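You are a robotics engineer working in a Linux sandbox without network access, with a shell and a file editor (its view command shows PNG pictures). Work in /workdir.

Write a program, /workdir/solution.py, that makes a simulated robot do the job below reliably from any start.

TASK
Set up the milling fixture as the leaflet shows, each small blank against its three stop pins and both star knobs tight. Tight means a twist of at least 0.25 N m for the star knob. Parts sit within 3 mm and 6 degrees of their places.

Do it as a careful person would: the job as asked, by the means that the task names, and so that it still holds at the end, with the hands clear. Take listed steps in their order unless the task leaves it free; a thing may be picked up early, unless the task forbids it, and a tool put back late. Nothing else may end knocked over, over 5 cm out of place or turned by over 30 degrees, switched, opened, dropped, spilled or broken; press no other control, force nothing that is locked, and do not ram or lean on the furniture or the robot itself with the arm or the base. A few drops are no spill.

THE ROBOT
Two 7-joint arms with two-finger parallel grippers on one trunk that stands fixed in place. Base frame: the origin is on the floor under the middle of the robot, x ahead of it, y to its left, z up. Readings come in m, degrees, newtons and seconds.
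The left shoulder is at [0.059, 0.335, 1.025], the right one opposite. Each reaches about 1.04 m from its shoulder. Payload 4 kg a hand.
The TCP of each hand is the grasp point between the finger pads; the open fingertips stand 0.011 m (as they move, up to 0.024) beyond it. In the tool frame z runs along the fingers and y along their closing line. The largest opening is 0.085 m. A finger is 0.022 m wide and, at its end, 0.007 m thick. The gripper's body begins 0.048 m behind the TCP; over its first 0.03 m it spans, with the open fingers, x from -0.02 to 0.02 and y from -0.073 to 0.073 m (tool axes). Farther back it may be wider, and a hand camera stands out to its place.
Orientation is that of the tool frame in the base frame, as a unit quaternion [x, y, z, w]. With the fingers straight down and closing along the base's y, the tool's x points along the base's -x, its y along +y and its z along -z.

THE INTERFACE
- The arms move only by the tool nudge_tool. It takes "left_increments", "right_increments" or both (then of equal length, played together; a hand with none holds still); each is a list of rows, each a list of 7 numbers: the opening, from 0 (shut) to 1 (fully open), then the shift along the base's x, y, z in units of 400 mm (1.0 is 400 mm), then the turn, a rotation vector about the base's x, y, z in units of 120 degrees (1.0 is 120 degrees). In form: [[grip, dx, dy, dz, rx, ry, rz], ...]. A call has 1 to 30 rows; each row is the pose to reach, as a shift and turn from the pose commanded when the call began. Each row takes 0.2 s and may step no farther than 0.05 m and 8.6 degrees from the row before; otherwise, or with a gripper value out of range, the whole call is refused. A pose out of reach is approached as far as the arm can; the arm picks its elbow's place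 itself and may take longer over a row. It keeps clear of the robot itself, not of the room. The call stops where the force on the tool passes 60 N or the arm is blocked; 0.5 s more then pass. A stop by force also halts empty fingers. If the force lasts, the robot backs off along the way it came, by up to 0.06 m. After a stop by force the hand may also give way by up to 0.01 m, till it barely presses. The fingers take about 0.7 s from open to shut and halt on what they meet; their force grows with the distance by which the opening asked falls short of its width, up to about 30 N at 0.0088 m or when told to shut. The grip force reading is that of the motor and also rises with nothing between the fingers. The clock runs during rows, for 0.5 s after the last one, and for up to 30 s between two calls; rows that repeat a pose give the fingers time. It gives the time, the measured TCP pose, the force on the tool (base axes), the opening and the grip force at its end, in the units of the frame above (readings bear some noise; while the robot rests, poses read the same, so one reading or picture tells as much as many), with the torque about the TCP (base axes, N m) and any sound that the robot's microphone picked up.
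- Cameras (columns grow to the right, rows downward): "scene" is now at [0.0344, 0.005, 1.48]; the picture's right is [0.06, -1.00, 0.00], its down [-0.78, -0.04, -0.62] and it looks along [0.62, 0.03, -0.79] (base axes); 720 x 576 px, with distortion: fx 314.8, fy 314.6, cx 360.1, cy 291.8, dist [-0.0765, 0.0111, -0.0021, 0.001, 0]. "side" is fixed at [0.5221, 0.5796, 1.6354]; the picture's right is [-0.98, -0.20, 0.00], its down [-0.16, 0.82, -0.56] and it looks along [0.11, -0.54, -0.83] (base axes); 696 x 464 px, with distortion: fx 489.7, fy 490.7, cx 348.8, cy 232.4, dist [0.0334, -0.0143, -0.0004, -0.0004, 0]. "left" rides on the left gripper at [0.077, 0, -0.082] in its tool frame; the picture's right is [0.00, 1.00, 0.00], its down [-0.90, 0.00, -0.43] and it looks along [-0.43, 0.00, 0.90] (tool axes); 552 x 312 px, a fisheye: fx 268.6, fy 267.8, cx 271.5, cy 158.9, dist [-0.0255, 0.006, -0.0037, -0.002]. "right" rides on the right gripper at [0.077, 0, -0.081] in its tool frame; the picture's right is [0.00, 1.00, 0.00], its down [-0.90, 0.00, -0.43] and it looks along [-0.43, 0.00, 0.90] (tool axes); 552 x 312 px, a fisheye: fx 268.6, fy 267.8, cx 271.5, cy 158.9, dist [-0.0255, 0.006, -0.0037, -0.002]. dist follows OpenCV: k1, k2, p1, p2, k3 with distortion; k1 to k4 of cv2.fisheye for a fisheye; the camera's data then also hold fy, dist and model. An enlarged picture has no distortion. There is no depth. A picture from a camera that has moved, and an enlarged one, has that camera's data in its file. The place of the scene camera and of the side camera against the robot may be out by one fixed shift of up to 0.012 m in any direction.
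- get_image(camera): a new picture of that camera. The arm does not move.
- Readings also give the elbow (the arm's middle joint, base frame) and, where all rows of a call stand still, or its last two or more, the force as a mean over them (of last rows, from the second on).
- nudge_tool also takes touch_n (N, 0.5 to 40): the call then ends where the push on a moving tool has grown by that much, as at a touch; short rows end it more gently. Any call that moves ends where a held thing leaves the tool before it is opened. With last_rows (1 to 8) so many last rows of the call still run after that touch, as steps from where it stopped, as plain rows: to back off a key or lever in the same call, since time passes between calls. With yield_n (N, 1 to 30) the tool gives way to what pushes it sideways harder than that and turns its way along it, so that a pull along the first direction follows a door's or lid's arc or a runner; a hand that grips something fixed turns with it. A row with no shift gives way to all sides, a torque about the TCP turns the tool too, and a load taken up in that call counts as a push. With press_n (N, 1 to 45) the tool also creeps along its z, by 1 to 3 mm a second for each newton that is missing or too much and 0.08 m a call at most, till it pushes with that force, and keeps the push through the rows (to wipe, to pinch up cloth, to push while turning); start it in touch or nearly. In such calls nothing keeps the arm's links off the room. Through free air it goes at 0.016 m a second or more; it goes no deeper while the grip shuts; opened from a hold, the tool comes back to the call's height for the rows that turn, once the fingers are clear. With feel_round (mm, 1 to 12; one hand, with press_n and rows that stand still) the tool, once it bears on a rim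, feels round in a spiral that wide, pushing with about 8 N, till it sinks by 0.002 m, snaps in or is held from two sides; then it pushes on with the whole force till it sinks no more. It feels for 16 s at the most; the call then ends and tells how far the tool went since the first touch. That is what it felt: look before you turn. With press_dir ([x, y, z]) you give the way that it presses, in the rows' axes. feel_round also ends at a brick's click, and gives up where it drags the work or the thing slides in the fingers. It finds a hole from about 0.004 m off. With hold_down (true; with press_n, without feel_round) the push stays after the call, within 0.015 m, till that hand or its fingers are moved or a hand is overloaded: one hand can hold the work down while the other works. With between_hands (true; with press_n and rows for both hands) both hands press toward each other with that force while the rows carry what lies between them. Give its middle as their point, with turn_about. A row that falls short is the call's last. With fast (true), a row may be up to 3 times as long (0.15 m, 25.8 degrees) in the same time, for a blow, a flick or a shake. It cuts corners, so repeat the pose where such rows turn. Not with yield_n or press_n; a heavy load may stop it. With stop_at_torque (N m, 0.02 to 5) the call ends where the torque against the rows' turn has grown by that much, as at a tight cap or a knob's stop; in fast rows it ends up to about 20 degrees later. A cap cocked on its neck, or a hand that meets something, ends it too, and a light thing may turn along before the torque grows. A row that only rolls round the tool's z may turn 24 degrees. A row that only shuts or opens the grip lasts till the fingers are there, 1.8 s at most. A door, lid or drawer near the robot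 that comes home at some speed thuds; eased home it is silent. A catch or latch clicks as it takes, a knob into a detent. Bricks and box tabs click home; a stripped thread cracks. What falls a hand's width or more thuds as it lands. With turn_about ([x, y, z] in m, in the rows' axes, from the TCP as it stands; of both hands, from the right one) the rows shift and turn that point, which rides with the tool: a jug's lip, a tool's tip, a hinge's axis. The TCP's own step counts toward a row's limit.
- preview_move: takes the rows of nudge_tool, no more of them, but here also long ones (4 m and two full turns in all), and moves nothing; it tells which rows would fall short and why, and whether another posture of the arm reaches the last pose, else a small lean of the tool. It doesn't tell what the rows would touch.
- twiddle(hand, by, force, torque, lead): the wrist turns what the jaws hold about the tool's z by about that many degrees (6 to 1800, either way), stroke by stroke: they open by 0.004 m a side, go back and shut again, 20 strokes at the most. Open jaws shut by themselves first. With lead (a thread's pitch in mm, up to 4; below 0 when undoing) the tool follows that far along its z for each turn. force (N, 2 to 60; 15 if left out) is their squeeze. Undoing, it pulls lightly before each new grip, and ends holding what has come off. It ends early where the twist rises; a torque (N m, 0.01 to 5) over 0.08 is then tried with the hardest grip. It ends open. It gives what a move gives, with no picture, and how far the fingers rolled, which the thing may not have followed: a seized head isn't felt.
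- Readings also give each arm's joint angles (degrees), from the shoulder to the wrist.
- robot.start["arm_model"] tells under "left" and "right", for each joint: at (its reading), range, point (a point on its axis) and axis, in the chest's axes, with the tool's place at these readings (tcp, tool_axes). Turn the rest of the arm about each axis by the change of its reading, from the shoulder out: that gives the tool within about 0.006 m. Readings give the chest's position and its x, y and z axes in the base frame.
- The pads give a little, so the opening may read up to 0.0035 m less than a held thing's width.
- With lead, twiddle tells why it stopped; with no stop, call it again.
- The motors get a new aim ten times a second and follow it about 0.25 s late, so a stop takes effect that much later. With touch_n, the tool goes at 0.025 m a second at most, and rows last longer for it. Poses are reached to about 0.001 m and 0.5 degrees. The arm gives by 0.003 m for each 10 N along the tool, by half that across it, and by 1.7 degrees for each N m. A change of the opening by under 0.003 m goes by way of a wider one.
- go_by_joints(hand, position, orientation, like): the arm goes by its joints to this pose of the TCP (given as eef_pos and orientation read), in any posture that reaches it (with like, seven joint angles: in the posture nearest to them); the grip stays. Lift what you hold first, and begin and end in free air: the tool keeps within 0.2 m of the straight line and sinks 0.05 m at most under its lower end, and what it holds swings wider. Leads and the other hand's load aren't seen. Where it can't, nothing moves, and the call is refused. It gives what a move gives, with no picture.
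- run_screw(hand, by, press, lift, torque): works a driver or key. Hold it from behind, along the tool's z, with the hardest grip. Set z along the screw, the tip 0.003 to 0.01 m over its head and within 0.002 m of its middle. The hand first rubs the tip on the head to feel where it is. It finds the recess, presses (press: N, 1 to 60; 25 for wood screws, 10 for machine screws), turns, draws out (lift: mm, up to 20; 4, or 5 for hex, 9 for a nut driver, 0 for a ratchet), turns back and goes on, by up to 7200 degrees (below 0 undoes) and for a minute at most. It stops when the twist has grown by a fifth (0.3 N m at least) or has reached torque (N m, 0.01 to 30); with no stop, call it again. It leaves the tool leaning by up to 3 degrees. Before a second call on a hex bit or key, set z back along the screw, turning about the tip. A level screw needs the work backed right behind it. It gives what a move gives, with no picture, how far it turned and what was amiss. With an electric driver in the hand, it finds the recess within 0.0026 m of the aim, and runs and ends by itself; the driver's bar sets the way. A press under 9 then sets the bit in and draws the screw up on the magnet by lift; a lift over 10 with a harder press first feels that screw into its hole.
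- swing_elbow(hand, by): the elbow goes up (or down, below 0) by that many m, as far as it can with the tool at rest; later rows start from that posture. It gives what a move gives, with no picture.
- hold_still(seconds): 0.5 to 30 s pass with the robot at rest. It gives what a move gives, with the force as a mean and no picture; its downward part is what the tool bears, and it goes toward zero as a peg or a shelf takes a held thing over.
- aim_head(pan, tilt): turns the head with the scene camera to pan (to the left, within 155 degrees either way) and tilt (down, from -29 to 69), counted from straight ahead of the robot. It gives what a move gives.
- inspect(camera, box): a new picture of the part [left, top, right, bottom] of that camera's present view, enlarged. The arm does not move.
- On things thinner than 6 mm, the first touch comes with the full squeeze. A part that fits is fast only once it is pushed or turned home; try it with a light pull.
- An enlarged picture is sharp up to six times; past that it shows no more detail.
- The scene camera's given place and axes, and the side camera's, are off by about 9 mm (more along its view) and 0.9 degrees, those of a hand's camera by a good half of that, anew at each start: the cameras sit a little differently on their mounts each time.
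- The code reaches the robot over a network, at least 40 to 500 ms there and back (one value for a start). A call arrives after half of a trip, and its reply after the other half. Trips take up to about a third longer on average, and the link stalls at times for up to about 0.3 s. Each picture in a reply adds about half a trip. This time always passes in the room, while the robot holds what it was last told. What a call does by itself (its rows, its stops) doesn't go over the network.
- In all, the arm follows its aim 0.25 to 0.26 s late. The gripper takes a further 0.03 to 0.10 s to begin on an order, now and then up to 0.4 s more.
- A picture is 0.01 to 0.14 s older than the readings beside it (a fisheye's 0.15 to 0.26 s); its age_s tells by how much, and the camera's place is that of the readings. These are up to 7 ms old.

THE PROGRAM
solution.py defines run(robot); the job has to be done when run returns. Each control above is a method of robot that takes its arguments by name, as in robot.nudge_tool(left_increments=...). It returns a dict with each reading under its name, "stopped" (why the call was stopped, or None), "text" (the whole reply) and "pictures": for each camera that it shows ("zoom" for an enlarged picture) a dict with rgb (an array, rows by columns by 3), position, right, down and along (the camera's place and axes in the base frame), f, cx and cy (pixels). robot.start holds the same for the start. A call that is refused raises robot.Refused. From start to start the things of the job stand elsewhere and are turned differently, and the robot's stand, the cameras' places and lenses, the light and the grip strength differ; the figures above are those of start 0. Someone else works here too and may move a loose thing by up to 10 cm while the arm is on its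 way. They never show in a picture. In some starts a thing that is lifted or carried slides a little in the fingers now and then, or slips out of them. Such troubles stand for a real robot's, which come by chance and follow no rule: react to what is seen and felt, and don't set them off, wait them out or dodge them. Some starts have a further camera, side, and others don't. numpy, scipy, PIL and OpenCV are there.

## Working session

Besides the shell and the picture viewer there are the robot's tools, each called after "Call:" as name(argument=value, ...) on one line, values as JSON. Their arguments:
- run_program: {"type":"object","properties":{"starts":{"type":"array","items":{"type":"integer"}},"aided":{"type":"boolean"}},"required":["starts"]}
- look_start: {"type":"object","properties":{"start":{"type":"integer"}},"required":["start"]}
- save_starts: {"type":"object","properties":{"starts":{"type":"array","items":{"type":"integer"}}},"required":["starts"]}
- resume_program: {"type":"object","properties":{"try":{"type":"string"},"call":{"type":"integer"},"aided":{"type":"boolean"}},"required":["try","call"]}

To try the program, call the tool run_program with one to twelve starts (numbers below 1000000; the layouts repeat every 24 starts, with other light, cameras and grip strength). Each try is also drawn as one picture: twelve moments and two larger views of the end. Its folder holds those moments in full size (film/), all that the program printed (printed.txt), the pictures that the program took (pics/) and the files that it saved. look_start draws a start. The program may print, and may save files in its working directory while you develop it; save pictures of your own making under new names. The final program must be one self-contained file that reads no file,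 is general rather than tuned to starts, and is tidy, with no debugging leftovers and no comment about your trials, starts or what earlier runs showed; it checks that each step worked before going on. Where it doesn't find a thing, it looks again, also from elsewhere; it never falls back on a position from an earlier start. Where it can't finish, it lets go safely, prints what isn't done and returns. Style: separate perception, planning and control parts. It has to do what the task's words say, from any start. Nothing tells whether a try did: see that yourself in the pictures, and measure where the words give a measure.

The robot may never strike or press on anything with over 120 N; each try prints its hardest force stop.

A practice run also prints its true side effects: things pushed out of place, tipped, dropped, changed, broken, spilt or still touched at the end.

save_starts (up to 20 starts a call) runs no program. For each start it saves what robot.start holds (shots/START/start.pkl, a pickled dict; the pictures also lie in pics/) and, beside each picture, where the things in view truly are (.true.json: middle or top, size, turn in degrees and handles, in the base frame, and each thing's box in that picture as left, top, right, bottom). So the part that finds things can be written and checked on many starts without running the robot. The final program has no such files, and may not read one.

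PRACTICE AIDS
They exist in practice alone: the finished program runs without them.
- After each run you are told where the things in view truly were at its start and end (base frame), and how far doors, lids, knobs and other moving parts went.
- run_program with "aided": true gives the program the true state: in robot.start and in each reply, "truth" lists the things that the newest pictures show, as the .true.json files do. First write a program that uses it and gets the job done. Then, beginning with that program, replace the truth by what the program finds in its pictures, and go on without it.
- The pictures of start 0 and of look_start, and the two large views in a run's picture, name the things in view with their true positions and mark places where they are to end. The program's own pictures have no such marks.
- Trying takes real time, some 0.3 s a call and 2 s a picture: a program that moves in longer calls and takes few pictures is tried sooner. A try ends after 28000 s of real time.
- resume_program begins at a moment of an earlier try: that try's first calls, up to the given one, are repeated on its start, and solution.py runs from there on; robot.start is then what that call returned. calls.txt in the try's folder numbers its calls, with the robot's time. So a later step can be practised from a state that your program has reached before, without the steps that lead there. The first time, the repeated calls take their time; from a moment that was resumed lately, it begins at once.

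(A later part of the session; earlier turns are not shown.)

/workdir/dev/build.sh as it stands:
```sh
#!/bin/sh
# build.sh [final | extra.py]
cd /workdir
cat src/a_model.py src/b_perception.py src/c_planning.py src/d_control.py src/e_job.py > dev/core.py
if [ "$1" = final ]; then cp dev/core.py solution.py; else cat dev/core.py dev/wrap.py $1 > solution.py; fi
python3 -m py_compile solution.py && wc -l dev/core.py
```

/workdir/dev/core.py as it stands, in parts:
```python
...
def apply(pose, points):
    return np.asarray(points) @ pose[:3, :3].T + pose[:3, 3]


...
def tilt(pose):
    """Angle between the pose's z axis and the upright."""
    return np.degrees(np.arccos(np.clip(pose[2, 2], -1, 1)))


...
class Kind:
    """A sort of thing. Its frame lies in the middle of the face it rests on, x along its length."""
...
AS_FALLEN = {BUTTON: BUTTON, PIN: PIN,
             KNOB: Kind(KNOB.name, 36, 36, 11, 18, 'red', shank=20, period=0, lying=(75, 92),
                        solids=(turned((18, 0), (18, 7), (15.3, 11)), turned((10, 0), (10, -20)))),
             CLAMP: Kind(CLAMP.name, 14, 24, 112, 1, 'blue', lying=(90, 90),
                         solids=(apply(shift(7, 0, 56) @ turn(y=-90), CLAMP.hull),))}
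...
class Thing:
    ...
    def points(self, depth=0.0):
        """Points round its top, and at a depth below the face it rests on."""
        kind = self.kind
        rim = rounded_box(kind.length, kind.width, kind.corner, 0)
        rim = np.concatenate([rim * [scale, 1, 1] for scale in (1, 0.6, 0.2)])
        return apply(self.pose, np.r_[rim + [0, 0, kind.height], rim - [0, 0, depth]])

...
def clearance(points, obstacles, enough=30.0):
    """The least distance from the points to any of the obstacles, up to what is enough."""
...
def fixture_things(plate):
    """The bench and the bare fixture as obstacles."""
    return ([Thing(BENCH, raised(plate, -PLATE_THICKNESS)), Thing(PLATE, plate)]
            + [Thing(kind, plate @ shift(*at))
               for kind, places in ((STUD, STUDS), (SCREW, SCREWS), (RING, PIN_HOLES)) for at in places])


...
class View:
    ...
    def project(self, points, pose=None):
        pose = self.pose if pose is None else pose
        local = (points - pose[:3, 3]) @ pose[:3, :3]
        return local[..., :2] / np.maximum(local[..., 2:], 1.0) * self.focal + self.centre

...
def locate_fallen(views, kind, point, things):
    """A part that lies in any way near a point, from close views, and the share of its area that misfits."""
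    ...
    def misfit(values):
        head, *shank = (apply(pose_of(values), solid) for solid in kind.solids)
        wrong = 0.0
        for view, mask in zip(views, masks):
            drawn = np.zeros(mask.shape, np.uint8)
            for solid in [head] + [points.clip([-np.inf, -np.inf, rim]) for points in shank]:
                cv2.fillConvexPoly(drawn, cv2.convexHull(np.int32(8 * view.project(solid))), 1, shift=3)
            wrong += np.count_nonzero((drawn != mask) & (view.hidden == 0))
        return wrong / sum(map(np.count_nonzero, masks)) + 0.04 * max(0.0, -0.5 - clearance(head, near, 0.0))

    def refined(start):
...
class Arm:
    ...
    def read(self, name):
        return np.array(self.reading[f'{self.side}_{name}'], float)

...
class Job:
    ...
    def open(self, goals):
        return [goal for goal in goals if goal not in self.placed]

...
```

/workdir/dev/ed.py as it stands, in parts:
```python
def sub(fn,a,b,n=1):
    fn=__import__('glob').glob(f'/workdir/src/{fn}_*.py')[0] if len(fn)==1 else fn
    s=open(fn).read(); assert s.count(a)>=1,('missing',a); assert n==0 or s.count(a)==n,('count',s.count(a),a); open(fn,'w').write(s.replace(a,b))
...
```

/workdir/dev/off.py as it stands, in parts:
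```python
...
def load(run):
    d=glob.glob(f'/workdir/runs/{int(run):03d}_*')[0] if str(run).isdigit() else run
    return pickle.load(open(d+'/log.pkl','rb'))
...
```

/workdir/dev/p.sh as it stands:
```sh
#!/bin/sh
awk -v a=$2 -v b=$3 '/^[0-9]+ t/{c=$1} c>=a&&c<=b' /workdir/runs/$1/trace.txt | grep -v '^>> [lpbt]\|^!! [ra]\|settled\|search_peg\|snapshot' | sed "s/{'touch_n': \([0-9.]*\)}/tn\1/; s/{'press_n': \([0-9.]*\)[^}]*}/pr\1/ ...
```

View /tmp/m0.png

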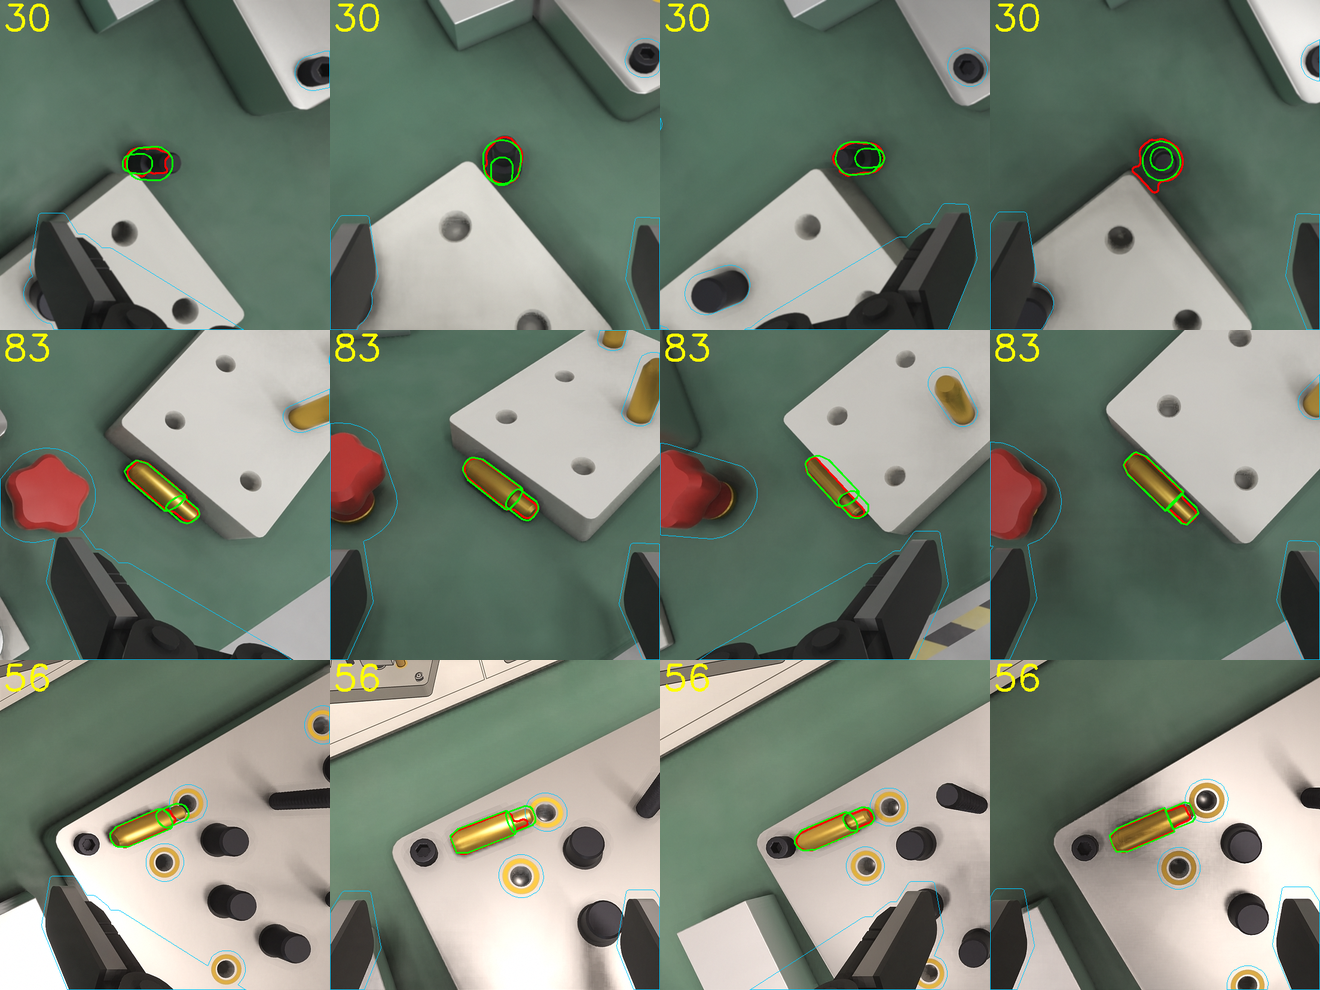

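View /tmp/m1.png

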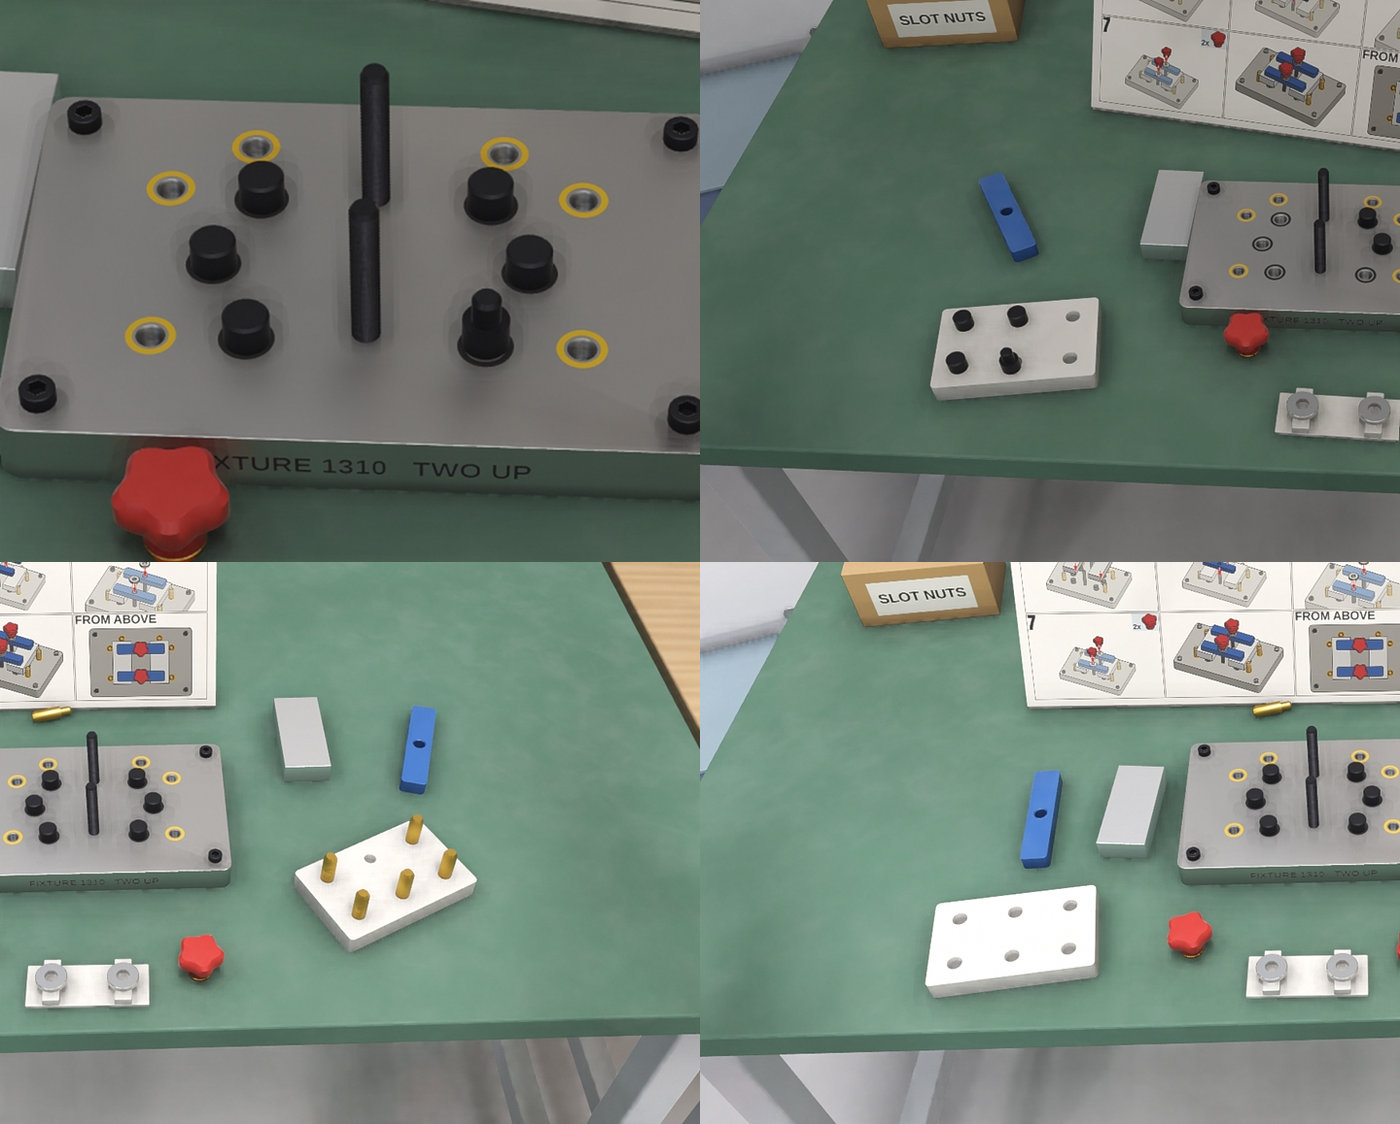

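```bash
cd /workdir/dev; ./p.sh 032_start124 144 148 170 | grep -v "^>>\|^!!"; ./p.sh 032_start124 158 187 230 | grep -v "^>>\|^!!\|g80\|free_holes\|survey\|spot_f"
```

```text
144 l n2 g32 d[0.7 0.4 1.2] <612.1 286.3 786.7 h-1.3 t22.1> F [ 0.3 0.8 -0.2] T [-0.03, 0.01, 0.06] w31.6/0 
145 l n3 g0 d[0. 0. 0.] <611.1 286.3 786.4 h-1.1 t22.2> F [ 0.1 -0.3 -0. ] T [0.0, 0.01, -0.01] w15.4/24 
146 l n5 g0 d[ 0. 0. 19.5] <612.0 286.7 806.1 h-1.1 t22.2> F [-0.3 0.5 -0.4] T [0.02, -0.05, -0.01] w15.4/24 
 truth B [0.617, 0.287, 0.779] yaw -105.0 tilt 1 
147 l n12 g0 d[ 107.2 -188.8 10.4] <675.1 177.2 825.8 h-17.5 t21.6> F [-0.8 -1. 0.1] T [0.13, -0.01, 0.04] w0.0/19 STOP the held thing left the tool 
 truth B [0.739, 0.283, 0.748] yaw -14.0 tilt 90 
148 l n14 g0 d[-175.1 272.8 174.2] <498.7 452.2 998.7 h14.9 t15.2> F [-0.7 0.2 0.4] T [-0.02, 0.0, 0.01] w0.0/19 q [-13, 12, 2, 103, 0, 48, 1] 
 truth B [0.759, 0.278, 0.748] yaw 167.0 tilt 90 
 survey (view40, view41) rack<595.0 293.1 740.2 h74.1 t0.0> rack<582.9 -202.1 740.2 h86.9 t0.0> star knob<616.9 123.5 740.2 h21.3 t0.0> star knob<626.7 25.0 740.2 h14.3 t
 = spot_fallen view40 B <725.7 40.6 765.2 h0.0 t0.0> [51] -> () 0.1s
 = spot_fallen view41 B <725.7 40.6 765.2 h0.0 t0.0> [51] -> ([757.8 277.4 748.2]) 0.1s

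 = locate_fallen (view43, view44, view45, view46) B [757.8 277.4 748.2] [51] -> [2] 0.6s
 = search_fallen B -> B<759.9 278.7 748.0 h76.7 t78.5> 0.9s
 = plan_rescue B<759.9 278.7 748.0 h76.7 t78.5> [7] <725.7 40.6 765.2 h0.0 t0.0> [51] -> Transfer('left', B<759.9 278.7 748.0 h76.7 t78.5>, <-19.3 0.0 3.9 h-0.0 t63.5>, 16, <575.5 440.6 748.7 h15.0 t90.0>, 10.45, 7) 0.9s
160 l n14 g23 d[ 25.8 1.3 -26.4] <759.0 277.8 792.5 h76.7 t15.0> F [-0.1 -0.1 0.2] T [0.0, -0.01, -0.01] w23.2/0 q [0, 75, 17, 22, -31, 88, -69] 
161 l n7 g23 d[ 0.1 0.1 -26.2] tn5.0 <759.6 277.1 768.7 h77.2 t14.9> F [-0.2 -0.3 0.8] T [-0.01, 0.0, 0.0] w23.2/0 
162 l n2 g23 d[ 0.2 1.2 -0.8] <759.9 278.6 767.9 h76.7 t14.9> F [ 0.1 -0.2 0.6] T [0.0, 0.02, 0.0] w23.2/0 
163 l n3 g0 d[0. 0. 0.] <759.9 278.6 767.8 h76.7 t14.9> F [-0.1 0.1 0.2] T [0.01, -0.01, 0.03] w16.3/23 
164 l n5 g0 d[ 0. 0. 19.5] <760.6 278.5 785.7 h76.7 t14.9> F [ 0.6 -0.1 -0.1] T [0.04, -0.01, -0.01] w16.3/24 
 truth B [0.76, 0.278, 0.766] yaw 167.0 tilt 90 
165 l n12 g0 d[-180.8 162.4 5. ] <580.2 441.7 791.4 h15.0 t26.3> F [ 0.1 -0.2 -0.4] T [0.02, -0.03, 0.01] w16.3/24 
 truth B [0.576, 0.44, 0.772] yaw 105.0 tilt 101 
166 l n3 g0 d[-0.1 -0. -9. ] tn4.0 <579.2 441.6 782.8 h15.2 t26.3> F [ 0.4 0.3 -0.3] T [0.02, 0.01, 0.01] w16.3/24 
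 truth B [0.575, 0.44, 0.764] yaw 105.0 tilt 101 
167 l n8 g0 d[ 0. 0. -14.7] tn5.0 <578.9 441.8 768.9 h15.2 t26.3> F [-0.6 -0. 1.6] T [0.02, 0.01, 0.0] w16.3/24 
 truth B [0.574, 0.44, 0.75] yaw 105.0 tilt 101 
 = lower 748.74 -> 0.77 0.0s
168 l n3 g23 d[0. 0. 0.] <579.1 440.7 768.0 h15.2 t26.3> F [-0.2 -0.2 0.4] T [-0.02, -0.01, 0.03] w23.7/0 
 truth B [0.575, 0.437, 0.748] yaw 106.0 tilt 90 
169 l n5 g23 d[ 0. 0. 26.5] <580.4 442.2 794.4 h15.2 t26.3> F [0.2 0.2 0.3] T [0.0, -0.04, 0.01] w23.7/0 
 = rescue B<759.9 278.7 748.0 h76.7 t78.5> [2] -> True 0.9s
170 l n10 g23 d[-79.4 8.4 205.4] <498.2 451.8 999.6 h15.0 t14.7> F [-0. 0.3 0.5] T [0.03, -0.03, 0.01] w23.7/0 
171 lgo_by_joints n1 g0 d[0 0 0] <499.9 450.0 999.7 h15.0 t14.7> F [ 0.9 -0.2 -0.2] T [0.01, -0.03, -0.03] w23.7/0 q [-15, 12, 0, 102, 0, 49, 0] 
 = locate_fallen (view50, view51, view52, view53) B [579.7 438.7 748.2] [51] -> [2] 0.6s
 = search_fallen B -> B<575.9 437.5 748.2 h15.8 t90.0> 1.0s
 = plan_rescue B<575.9 437.5 748.2 h15.8 t90.0> [7] <725.7 40.6 765.2 h0.0 t0.0> [51] -> Transfer('left', B<575.9 437.5 748.2 h15.8 t90.0>, <-19.7 -0.0 17.5 h0.0 t60.0>, 16, <723.7 94.6 770.5 h-15.0 t0.0>, 5.72, 16) 0.3s
183 l n12 g32 d[ 37.3 -10.2 -24.9] <592.1 442.1 793.9 h15.8 t30.1> F [ 0.2 -0.3 0.6] T [0.01, -0.02, -0.01] w32.7/0 
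184 l n7 g32 d[ 0.1 0. -26.4] tn5.0 <592.6 442.9 768.3 h15.7 t30.1> F [-1.1 -0.1 0. ] T [-0.01, 0.03, 0.05] w32.7/0 
185 l n3 g0 d[0. 0. 0.] <593.8 442.8 769.2 h15.7 t30.1> F [ 0.1 -0.1 0.7] T [-0.05, 0.0, 0.03] w15.7/24 
186 l n5 g0 d[ 0. 0. 19.5] <593.6 442.1 780.5 h15.7 t30.1> F [ 1. -0.2 0.8] T [0.0, -0.01, 0.02] w0.0/17 STOP the held thing left the tool 
 truth B [0.508, 0.426, 0.748] yaw -173.0 tilt 90 
187 l n11 g0 d[-93.6 7.9 219.5] <498.9 448.8 999.0 h15.1 t15.1> F [-0.3 -0.1 -0.1] T [0.01, 0.02, 0.01] w0.0/18 ['heard: thud, thud']
 truth B [0.369, 0.654, 0.008] yaw -6.0 tilt 90 
```

```bash
cd /workdir/dev; cat pegstat.py; cat mc.py; cat plan_test.py | head -40
```

```text
from off import *
import glob
rows=[]
for d in sorted(glob.glob('../runs/01[158]*')+glob.glob('../runs/008*')):
    try: L=load(d)
    except Exception as e: continue
    if not L.get('plate') is not None or len(L['views'])<16: continue
    idx=[i for i in range(12,min(17,len(L['views'])-1)) if L['views'][i][3]=='scene' and L['views'][i+1][3]=='scene']
    if not idx or L['views'][0][3]!='scene' or L['views'][3][3]=='scene': continue
    i=idx[-1]
    vs=[view(L,i,False),view(L,i+1,False)]; S=Survey(vs,L['plate']); out={'b':[], 'p':[]}
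    for rack in [t for t in S.things if t.kind is RACK]:
        for hole in holes_in([rack]):
            v=best_view(vs,origin(hole)); ground=np.median(v.colours_at(apply(hole,circle(16,0,16))),axis=0)
            for kind,cue,least in ((PIN,'yellow',0.35),(BUTTON,'black',0.55)):
                c=[np.median(contrast(v.colours_at(apply(hole,circle(3,z,12))),ground,cue)) for z in (3,kind.height-1,kind.height+0.72*kind.width,kind.height+kind.width)]
                if min(c[:2])>least: out['p' if kind is PIN else 'b'].append(c); break
    print(d[8:],*[f'{k}{len(x)} min foot/top {np.min(x,0)[:2]} max ratio {np.max(np.array(x)[:,2:]/np.array(x)[:,1:2],0)}' for k,x in out.items() if x])
from off import *
import time
from collections import Counter
rng=np.random.default_rng(int(sys.argv[1])); C=Counter(); N=int(sys.argv[2])
for r in sys.argv[3:]:
    L=load('../runs/'+r); i=[i for i in range(12,17) if L['views'][i][3]=='scene'==L['views'][i+1][3]][-1]
    plate=L['plate']; loose0=Survey([view(L,i,False),view(L,i+1,False)],plate).things; steps=leaflet_steps(plate)
    for n in range(N):
        s=int(rng.random()<0.3); kind=(BUTTON,PIN)[s]; k=rng.integers(6)
        pegs=[t for t in loose0 if t.kind is kind]; rng.shuffle(pegs)
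        loose=[t for t in loose0 if t not in pegs[:k+1] and not (s and t.kind is BUTTON)]; placed=steps[0]*s+steps[s][:k]; goals=steps[s][k:]
        ob=fixture_things(plate)+loose+placed
        def at(p,yaw,down):
            fl=floor_under(p,ob)
            pose=shift(*p[:2],fl+kind.height)@turn(y=180) if down else shift(*p[:2],fl+kind.width/2)@turn(z=yaw)@turn(y=90)@shift(z=-0.3*kind.height)
            pts=apply(pose,np.concatenate([circle(kind.width/2,z,12) for z in np.linspace(0,kind.height,6)]+[circle(4.9,z,12) for z in (-5,-11)]))
            return Thing(kind,pose) if clearance(pts,rising_over(fl,ob))>0 and fl<plate[2,3]+1 else None
        while True:
            u=rng.random(); p=origin(pegs[k].pose)*u+origin(goals[0].pose)*(1-u)+rng.normal(0,15,3); yaw=rng.uniform(0,360); down=not s and rng.random()<0.25
            peg=at(p,yaw,down)
            if peg: break
        for _ in range(0 if down else int(rng.exponential(35))):
            p=p+apply(turn(z=yaw),[0,1,0]); q=at(p,yaw,down)
            if q: peg=q
            elif floor_under(p,ob)>peg.pose[2,3]-9: break
        holes=[h for h in holes_in([t for t in loose if t.kind is RACK])+[g.pose for g in goals] if floor_under(origin(h),ob)<h[2,3]+2]
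        t0=time.time(); look=plan_close_look(origin(peg.pose),ob)
        sl=look and round(np.linalg.norm(origin(look[1][0])-origin(look[1][2]))/2)
        T=plan_rescue(peg,holes,plate,ob); res=T and ('stand' if tilt(T.target)<1 else 'lay'+('_end' if T.width>20 else ''))
        if not T: T=plan_sweep(peg,ob); res='sweep'
        if not T: res='none'
        C[kind.name,res]+=1; C['look',sl]+=1; dt=time.time()-t0
        if res in('sweep','none') or dt>8 or not look: print(r,kind.name,f(peg.pose),res,T and (T.side,f(peg.pose@T.grip),difference(peg.pose,T.target)[0][:2],round(T.cost,1)),f'{dt:.1f}s',sl,flush=True)
print(sorted(C.items(),key=str))
from off import *
import time
from collections import Counter
for r in sys.argv[1:]:
    r,_,i=r.partition(':'); i=int(i or 14)
    L=load(r); vs=[view(L,i,False),view(L,i+1,False)]; plate=L['plate']; t0=time.time(); loose=Survey(vs,plate).things; placed=[]
    print(r,{k[-5:]:v for k,v in Counter(t.kind.name for t in loose).items()},f'{time.time()-t0:.1f}s',[[s for v in vs for s in spot_fallen(v,k,plate,fixture_things(plate)+loose)] for k in (BUTTON,PIN)] if i==14 else '')
    for g in sum(leaflet_steps(plate),[]):
        t0=time.time(); ob=fixture_things(plate)+loose+placed; parts=[t for t in loose if t.kind is g.kind]
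        T=plan_transfer(parts,g,ob); placed.append(g)
        if T is None:
            if not parts: continue
            D=plan_drag(parts,g,ob); print('  NONE',g.kind.name,D and (f(D.part.pose),f(D.target),f(D.target@D.grip)),f'{time.time()-t0:.1f}s',end=' '); continue
        loose.remove(T.part); a=T.part.pose@T.grip
        print(f'{T.side[0]}{T.cost:.1f}/{180-tilt(a):.0f}/{T.play}',end=' ')
    print()
```

```bash
cd /workdir/dev; cat ed.py; cp -r ../src /tmp/src_032; cat > /tmp/e.py <<'E'
from ed import *
sub('b','''        wrong = 0.0
        for view, mask in zip(views, masks):
            drawn = np.zeros(mask.shape, np.uint8)
            for solid in [head] + [points.clip([-np.inf, -np.inf, rim]) for points in shank]:
                cv2.fillConvexPoly(drawn, cv2.convexHull(np.int32(8 * view.project(solid))), 1, shift=3)
            wrong += np.count_nonzero((drawn != mask) & (view.hidden == 0))
        return wrong / sum(map(np.count_nonzero, masks)) + 0.04 * max(0.0, -0.5 - clearance(head, near, 0.0))
''','''        solids = [head] + [points.clip([-np.inf, -np.inf, rim]) for points in shank]
        wrong = 0.0
        for view, mask in zip(views, masks):
            drawn = np.zeros(mask.shape, np.uint8)
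            for solid in solids:
                cv2.fillConvexPoly(drawn, cv2.convexHull(np.int32(8 * view.project(solid))), 1, shift=3)
            wrong += np.count_nonzero((drawn != mask) & (view.hidden == 0))
        sunk = -clearance(np.concatenate(solids), near, 0.0)
        return wrong / sum(map(np.count_nonzero, masks)) + 0.04 * max(0.0, sunk - 0.5)
''')
E
python3 - < /tmp/e.py; ./build.sh
cat > falall.py <<'E'
"""falall.py: re-run locate_fallen on all logged cases, compare with truth where logged"""
from off import *
import re
from multiprocessing import Pool
known={k.name:k for k in list(vars(core).values())[::-1] if isinstance(k,Kind)}
def unpack(items): return [Thing(known.get(n) or Kind(n,l,w,h,1),p) for n,l,w,h,p in items]
def one(d):
    out=[]
    T=open(d+'/trace.txt').read()
    if '= locate_fallen' not in T: return out
    L=load(d); seen=[]
    for m in re.finditer(r'= locate_fallen \(view(\d+).*?\) ([a-z ]+) \[(.*?)\]',T):
        i=int(m[1]); kind=AS_FALLEN[known[m[2]]]; p=np.array(m[3].split(),float)
        if any(np.linalg.norm(p-q)<3 for q in seen): continue
        seen.append(p); vs=[view(L,i+k) for k in range(4)]
        c=[c for c in L['snap'] if c<=vs[0].call]; things=fixture_things(L['plate'])+(sum([unpack(x) for x in L['snap'][max(c)].values()],[]) if c else [])
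        peg,mis=locate_fallen(vs,kind,p,things)
        if not peg or mis>0.5: continue
        mid=apply(peg.pose,[0,0,(kind.height-kind.shank)/2]); best=None
        for t in re.finditer(r'truth '+m[2]+r' \[(.*?)\] yaw \S+ tilt (\S+)',T[:m.start()]):
            q=np.array(t[1].split(','),float)*1000
            if np.linalg.norm(q-mid)<12: best=(round(float(np.linalg.norm(q-mid)),1),t[2])
        out.append(f'{d[8:]}:{i} {m[2][-4:]} {mid.round()} t{tilt(peg.pose):.0f} m{mis:.2f} {best}')
    return out
if __name__=='__main__':
    D=[d for d in sorted(glob.glob('../runs/0*')) if int(d[8:11])>=19]
    for o in Pool(8).map(one,D):
        for l in o: print(l)
E
python3 falall.py 2>&1 | tail -90
```

```text
def sub(fn,a,b,n=1):
    fn=__import__('glob').glob(f'/workdir/src/{fn}_*.py')[0] if len(fn)==1 else fn
    s=open(fn).read(); assert s.count(a)>=1,('missing',a); assert n==0 or s.count(a)==n,('count',s.count(a),a); open(fn,'w').write(s.replace(a,b))
def between(fn,a,b,new):
    fn=__import__('glob').glob(f'/workdir/src/{fn}_*.py')[0] if len(fn)==1 else fn
    s=open(fn).read(); i=s.index(a); j=s.index(b,i+1) if b else len(s); open(fn,'w').write(s[:i]+new+s[j:])
1890 dev/core.py
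019_start11:30 tton [577. 442. 748.] t90 m0.08 (1.0, '90')
019_start2:22 tton [680.  21. 777.] t0 m0.16 (1.7, '0')
019_start2:43 tton [637.  78. 759.] t140 m0.45 None
019_start2:140 tton [637.  67. 761.] t77 m0.45 None
019_start5:21 tton [597. 112. 752.] t180 m0.18 (0.9, '180')
019_start5:28 tton [571. 439. 748.] t90 m0.15 (1.4, '90')
019_start5:35 tton [574. 439. 748.] t90 m0.14 (0.8, '90')
019_start5:47 tton [611. 337. 767.] t90 m0.11 (1.3, '90')
019_start5:54 tton [572. 440. 748.] t90 m0.22 (2.7, '90')
019_start5:66 tton [648. 209. 752.] t180 m0.20 (1.0, '180')
019_start5:92  pin [696. -20. 771.] t90 m0.08 (2.0, '90')
019_start5:99  pin [572. 448. 746.] t90 m0.13 (0.4, '90')
019_start6:21 tton [585. 238. 767.] t90 m0.16 (0.9, '90')
019_start6:35 tton [725. 212. 749.] t90 m0.28 (0.7, '90')
019_start6:42 tton [714. 249. 749.] t90 m0.13 (0.7, '90')
019_start6:49 tton [574. 441. 749.] t90 m0.12 (1.6, '90')
019_start6:66  pin [745.  94. 772.] t90 m0.06 (1.6, '90')
019_start6:73  pin [576. 432. 747.] t90 m0.11 (1.0, '90')
019_start7:23 tton [744. 108. 776.] t0 m0.32 (1.8, '0')
019_start7:36 tton [729. 159. 773.] t90 m0.10 (1.3, '90')
019_start7:43 tton [574. 442. 748.] t90 m0.13 (1.2, '90')
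019_start7:61  pin [600. -86. 746.] t90 m0.14 (0.4, '90')
019_start7:68  pin [ 677. -351.  746.] t90 m0.12 (0.7, '90')
019_start9:20 tton [754.  -1. 765.] t0 m0.14 (1.0, '0')
019_start9:34 tton [687. 182. 752.] t180 m0.12 (1.0, '180')
019_start9:41 tton [574. 437. 748.] t90 m0.14 (0.3, '90')
019_start9:57  pin [ 704. -105.  746.] t90 m0.10 (1.5, '90')
021_start25:36  pin [617. -91. 746.] t90 m0.11 (0.8, '90')
021_start25:43  pin [ 604. -361.  746.] t90 m0.11 (0.7, '90')
021_start29:20 tton [609. 235. 759.] t0 m0.07 (1.0, '0')
021_start29:56  pin [ 686. -142.  765.] t90 m0.08 (1.2, '90')
021_start29:63  pin [ 578. -334.  746.] t90 m0.10 (1.6, '90')
021_start30:130 knob [590. 137. 755.] t69 m0.10 None
028_start54:20 tton [641. 223. 759.] t0 m0.07 (2.0, '0')
028_start54:32 tton [595. 231. 759.] t0 m0.06 (0.8, '0')
028_start56:20 tton [755.  -0. 765.] t0 m0.26 (0.7, '0')
028_start56:32 tton [637. 109. 752.] t71 m0.46 None
028_start56:36 tton [637. 310. 766.] t90 m0.16 (1.9, '80')
028_start56:56  pin [ 578. -212.  767.] t0 m0.08 (10.9, '2')
028_start58:20 tton [688. 105. 776.] t0 m0.17 (1.7, '0')
028_start59:71 knob [560. -46. 755.] t0 m0.12 None
028_start59:90 knob [ 806. -336.  755.] t0 m0.12 None
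029_start74:30  pin [ 607. -168.  767.] t0 m0.08 (1.6, '3')
029_start77:20 tton [622. 240. 766.] t90 m0.21 (1.4, '91')
029_start77:27 tton [573. 439. 748.] t90 m0.13 (1.3, '89')
029_start82:24 tton [639. 328. 759.] t0 m0.08 (1.0, '0')
029_start83:29  pin [782.  85. 773.] t0 m0.12 (1.1, '0')
032_start102:20 tton [642. 189. 748.] t78 m0.24 (1.9, '90')
032_start102:27 tton [619. 189. 748.] t90 m0.29 (1.6, '90')
032_start102:34 tton [600. 441. 748.] t90 m0.24 (1.2, '90')
032_start102:45 tton [605. 188. 748.] t90 m0.19 (0.9, '90')
032_start102:52 tton [575. 442. 748.] t90 m0.13 (1.5, '90')
032_start102:74  pin [ 587. -174.  764.] t90 m0.12 (1.0, '90')
032_start103:22 tton [685. 330. 758.] t0 m0.07 (1.1, '0')
032_start103:30 tton [646. 312. 766.] t90 m0.15 (0.4, '90')
032_start103:37 tton [575. 439. 748.] t90 m0.15 (0.7, '90')
032_start103:57  pin [773. -26. 771.] t90 m0.17 (1.1, '90')
032_start103:64  pin [573. 442. 746.] t90 m0.10 (0.7, '90')
032_start104:20 tton [709.  73. 776.] t0 m0.11 (1.9, '0')
032_start104:36 tton [632. 112. 753.] t90 m0.49 None
032_start104:40 tton [593. 301. 758.] t0 m0.06 (1.2, '0')
032_start104:55  pin [ 610. -126.  746.] t90 m0.12 (0.5, '90')
032_start104:62  pin [ 604. -128.  746.] t90 m0.12 (0.8, '90')
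032_start104:69  pin [ 598. -131.  746.] t90 m0.11 (0.8, '90')
032_start104:76  pin [ 593. -132.  746.] t90 m0.12 (0.9, '90')
032_start104:83  pin [ 581. -137.  746.] t90 m0.11 (1.0, '90')
032_start105:20 tton [792. -18. 777.] t180 m0.19 (1.9, '180')
032_start105:27 tton [ 568. -357.  748.] t90 m0.09 (1.3, '90')
032_start105:41 tton [700. 145. 777.] t0 m0.11 (1.8, '0')
032_start105:62  pin [ 712. -192.  746.] t90 m0.10 (0.8, '90')
032_start105:69  pin [ 578. -360.  746.] t90 m0.11 (0.6, '90')
032_start106:22 tton [598. 348. 758.] t0 m0.07 (1.3, '0')
032_start106:32 tton [699. 293. 748.] t90 m0.11 (0.5, '90')
032_start106:50  pin [779.  -9. 771.] t90 m0.38 (0.8, '90')
032_start106:54  pin [779.  -9. 771.] t90 m0.37 (0.6, '90')
032_start106:73  pin [779.  -9. 771.] t90 m0.24 (0.9, '90')
032_start106:80  pin [651. 443. 746.] t90 m0.12 (0.6, '89')
032_start106:120 lamp [791. 345. 747.] t90 m0.02 (0.6, '0')
032_start107:20 tton [797. 119. 774.] t90 m0.35 (1.9, '90')
032_start107:29 tton [691. 157. 774.] t90 m0.19 (1.8, '90')
032_start107:42 tton [612. 248. 759.] t0 m0.06 (0.4, '0')
032_start107:56  pin [783. 113. 772.] t90 m0.11 (1.9, '90')
032_start122:21 tton [583. 289. 759.] t0 m0.08 (0.9, '0')
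032_start122:30 tton [654. 218. 751.] t180 m0.23 (0.7, '180')
032_start122:52  pin [784. -14. 771.] t90 m0.13 (1.0, '90')
032_start122:59  pin [ 604. -361.  746.] t90 m0.11 (0.8, '90')
032_start124:23 tton [571. 297. 759.] t0 m0.08 (0.3, '0')
032_start124:31 tton [571. 295. 766.] t74 m0.12 (1.4, '80')
032_start124:43 tton [760. 279. 748.] t78 m0.22 (1.1, '90')
032_start124:50 tton [576. 437. 748.] t90 m0.15 (1.1, '90')
```

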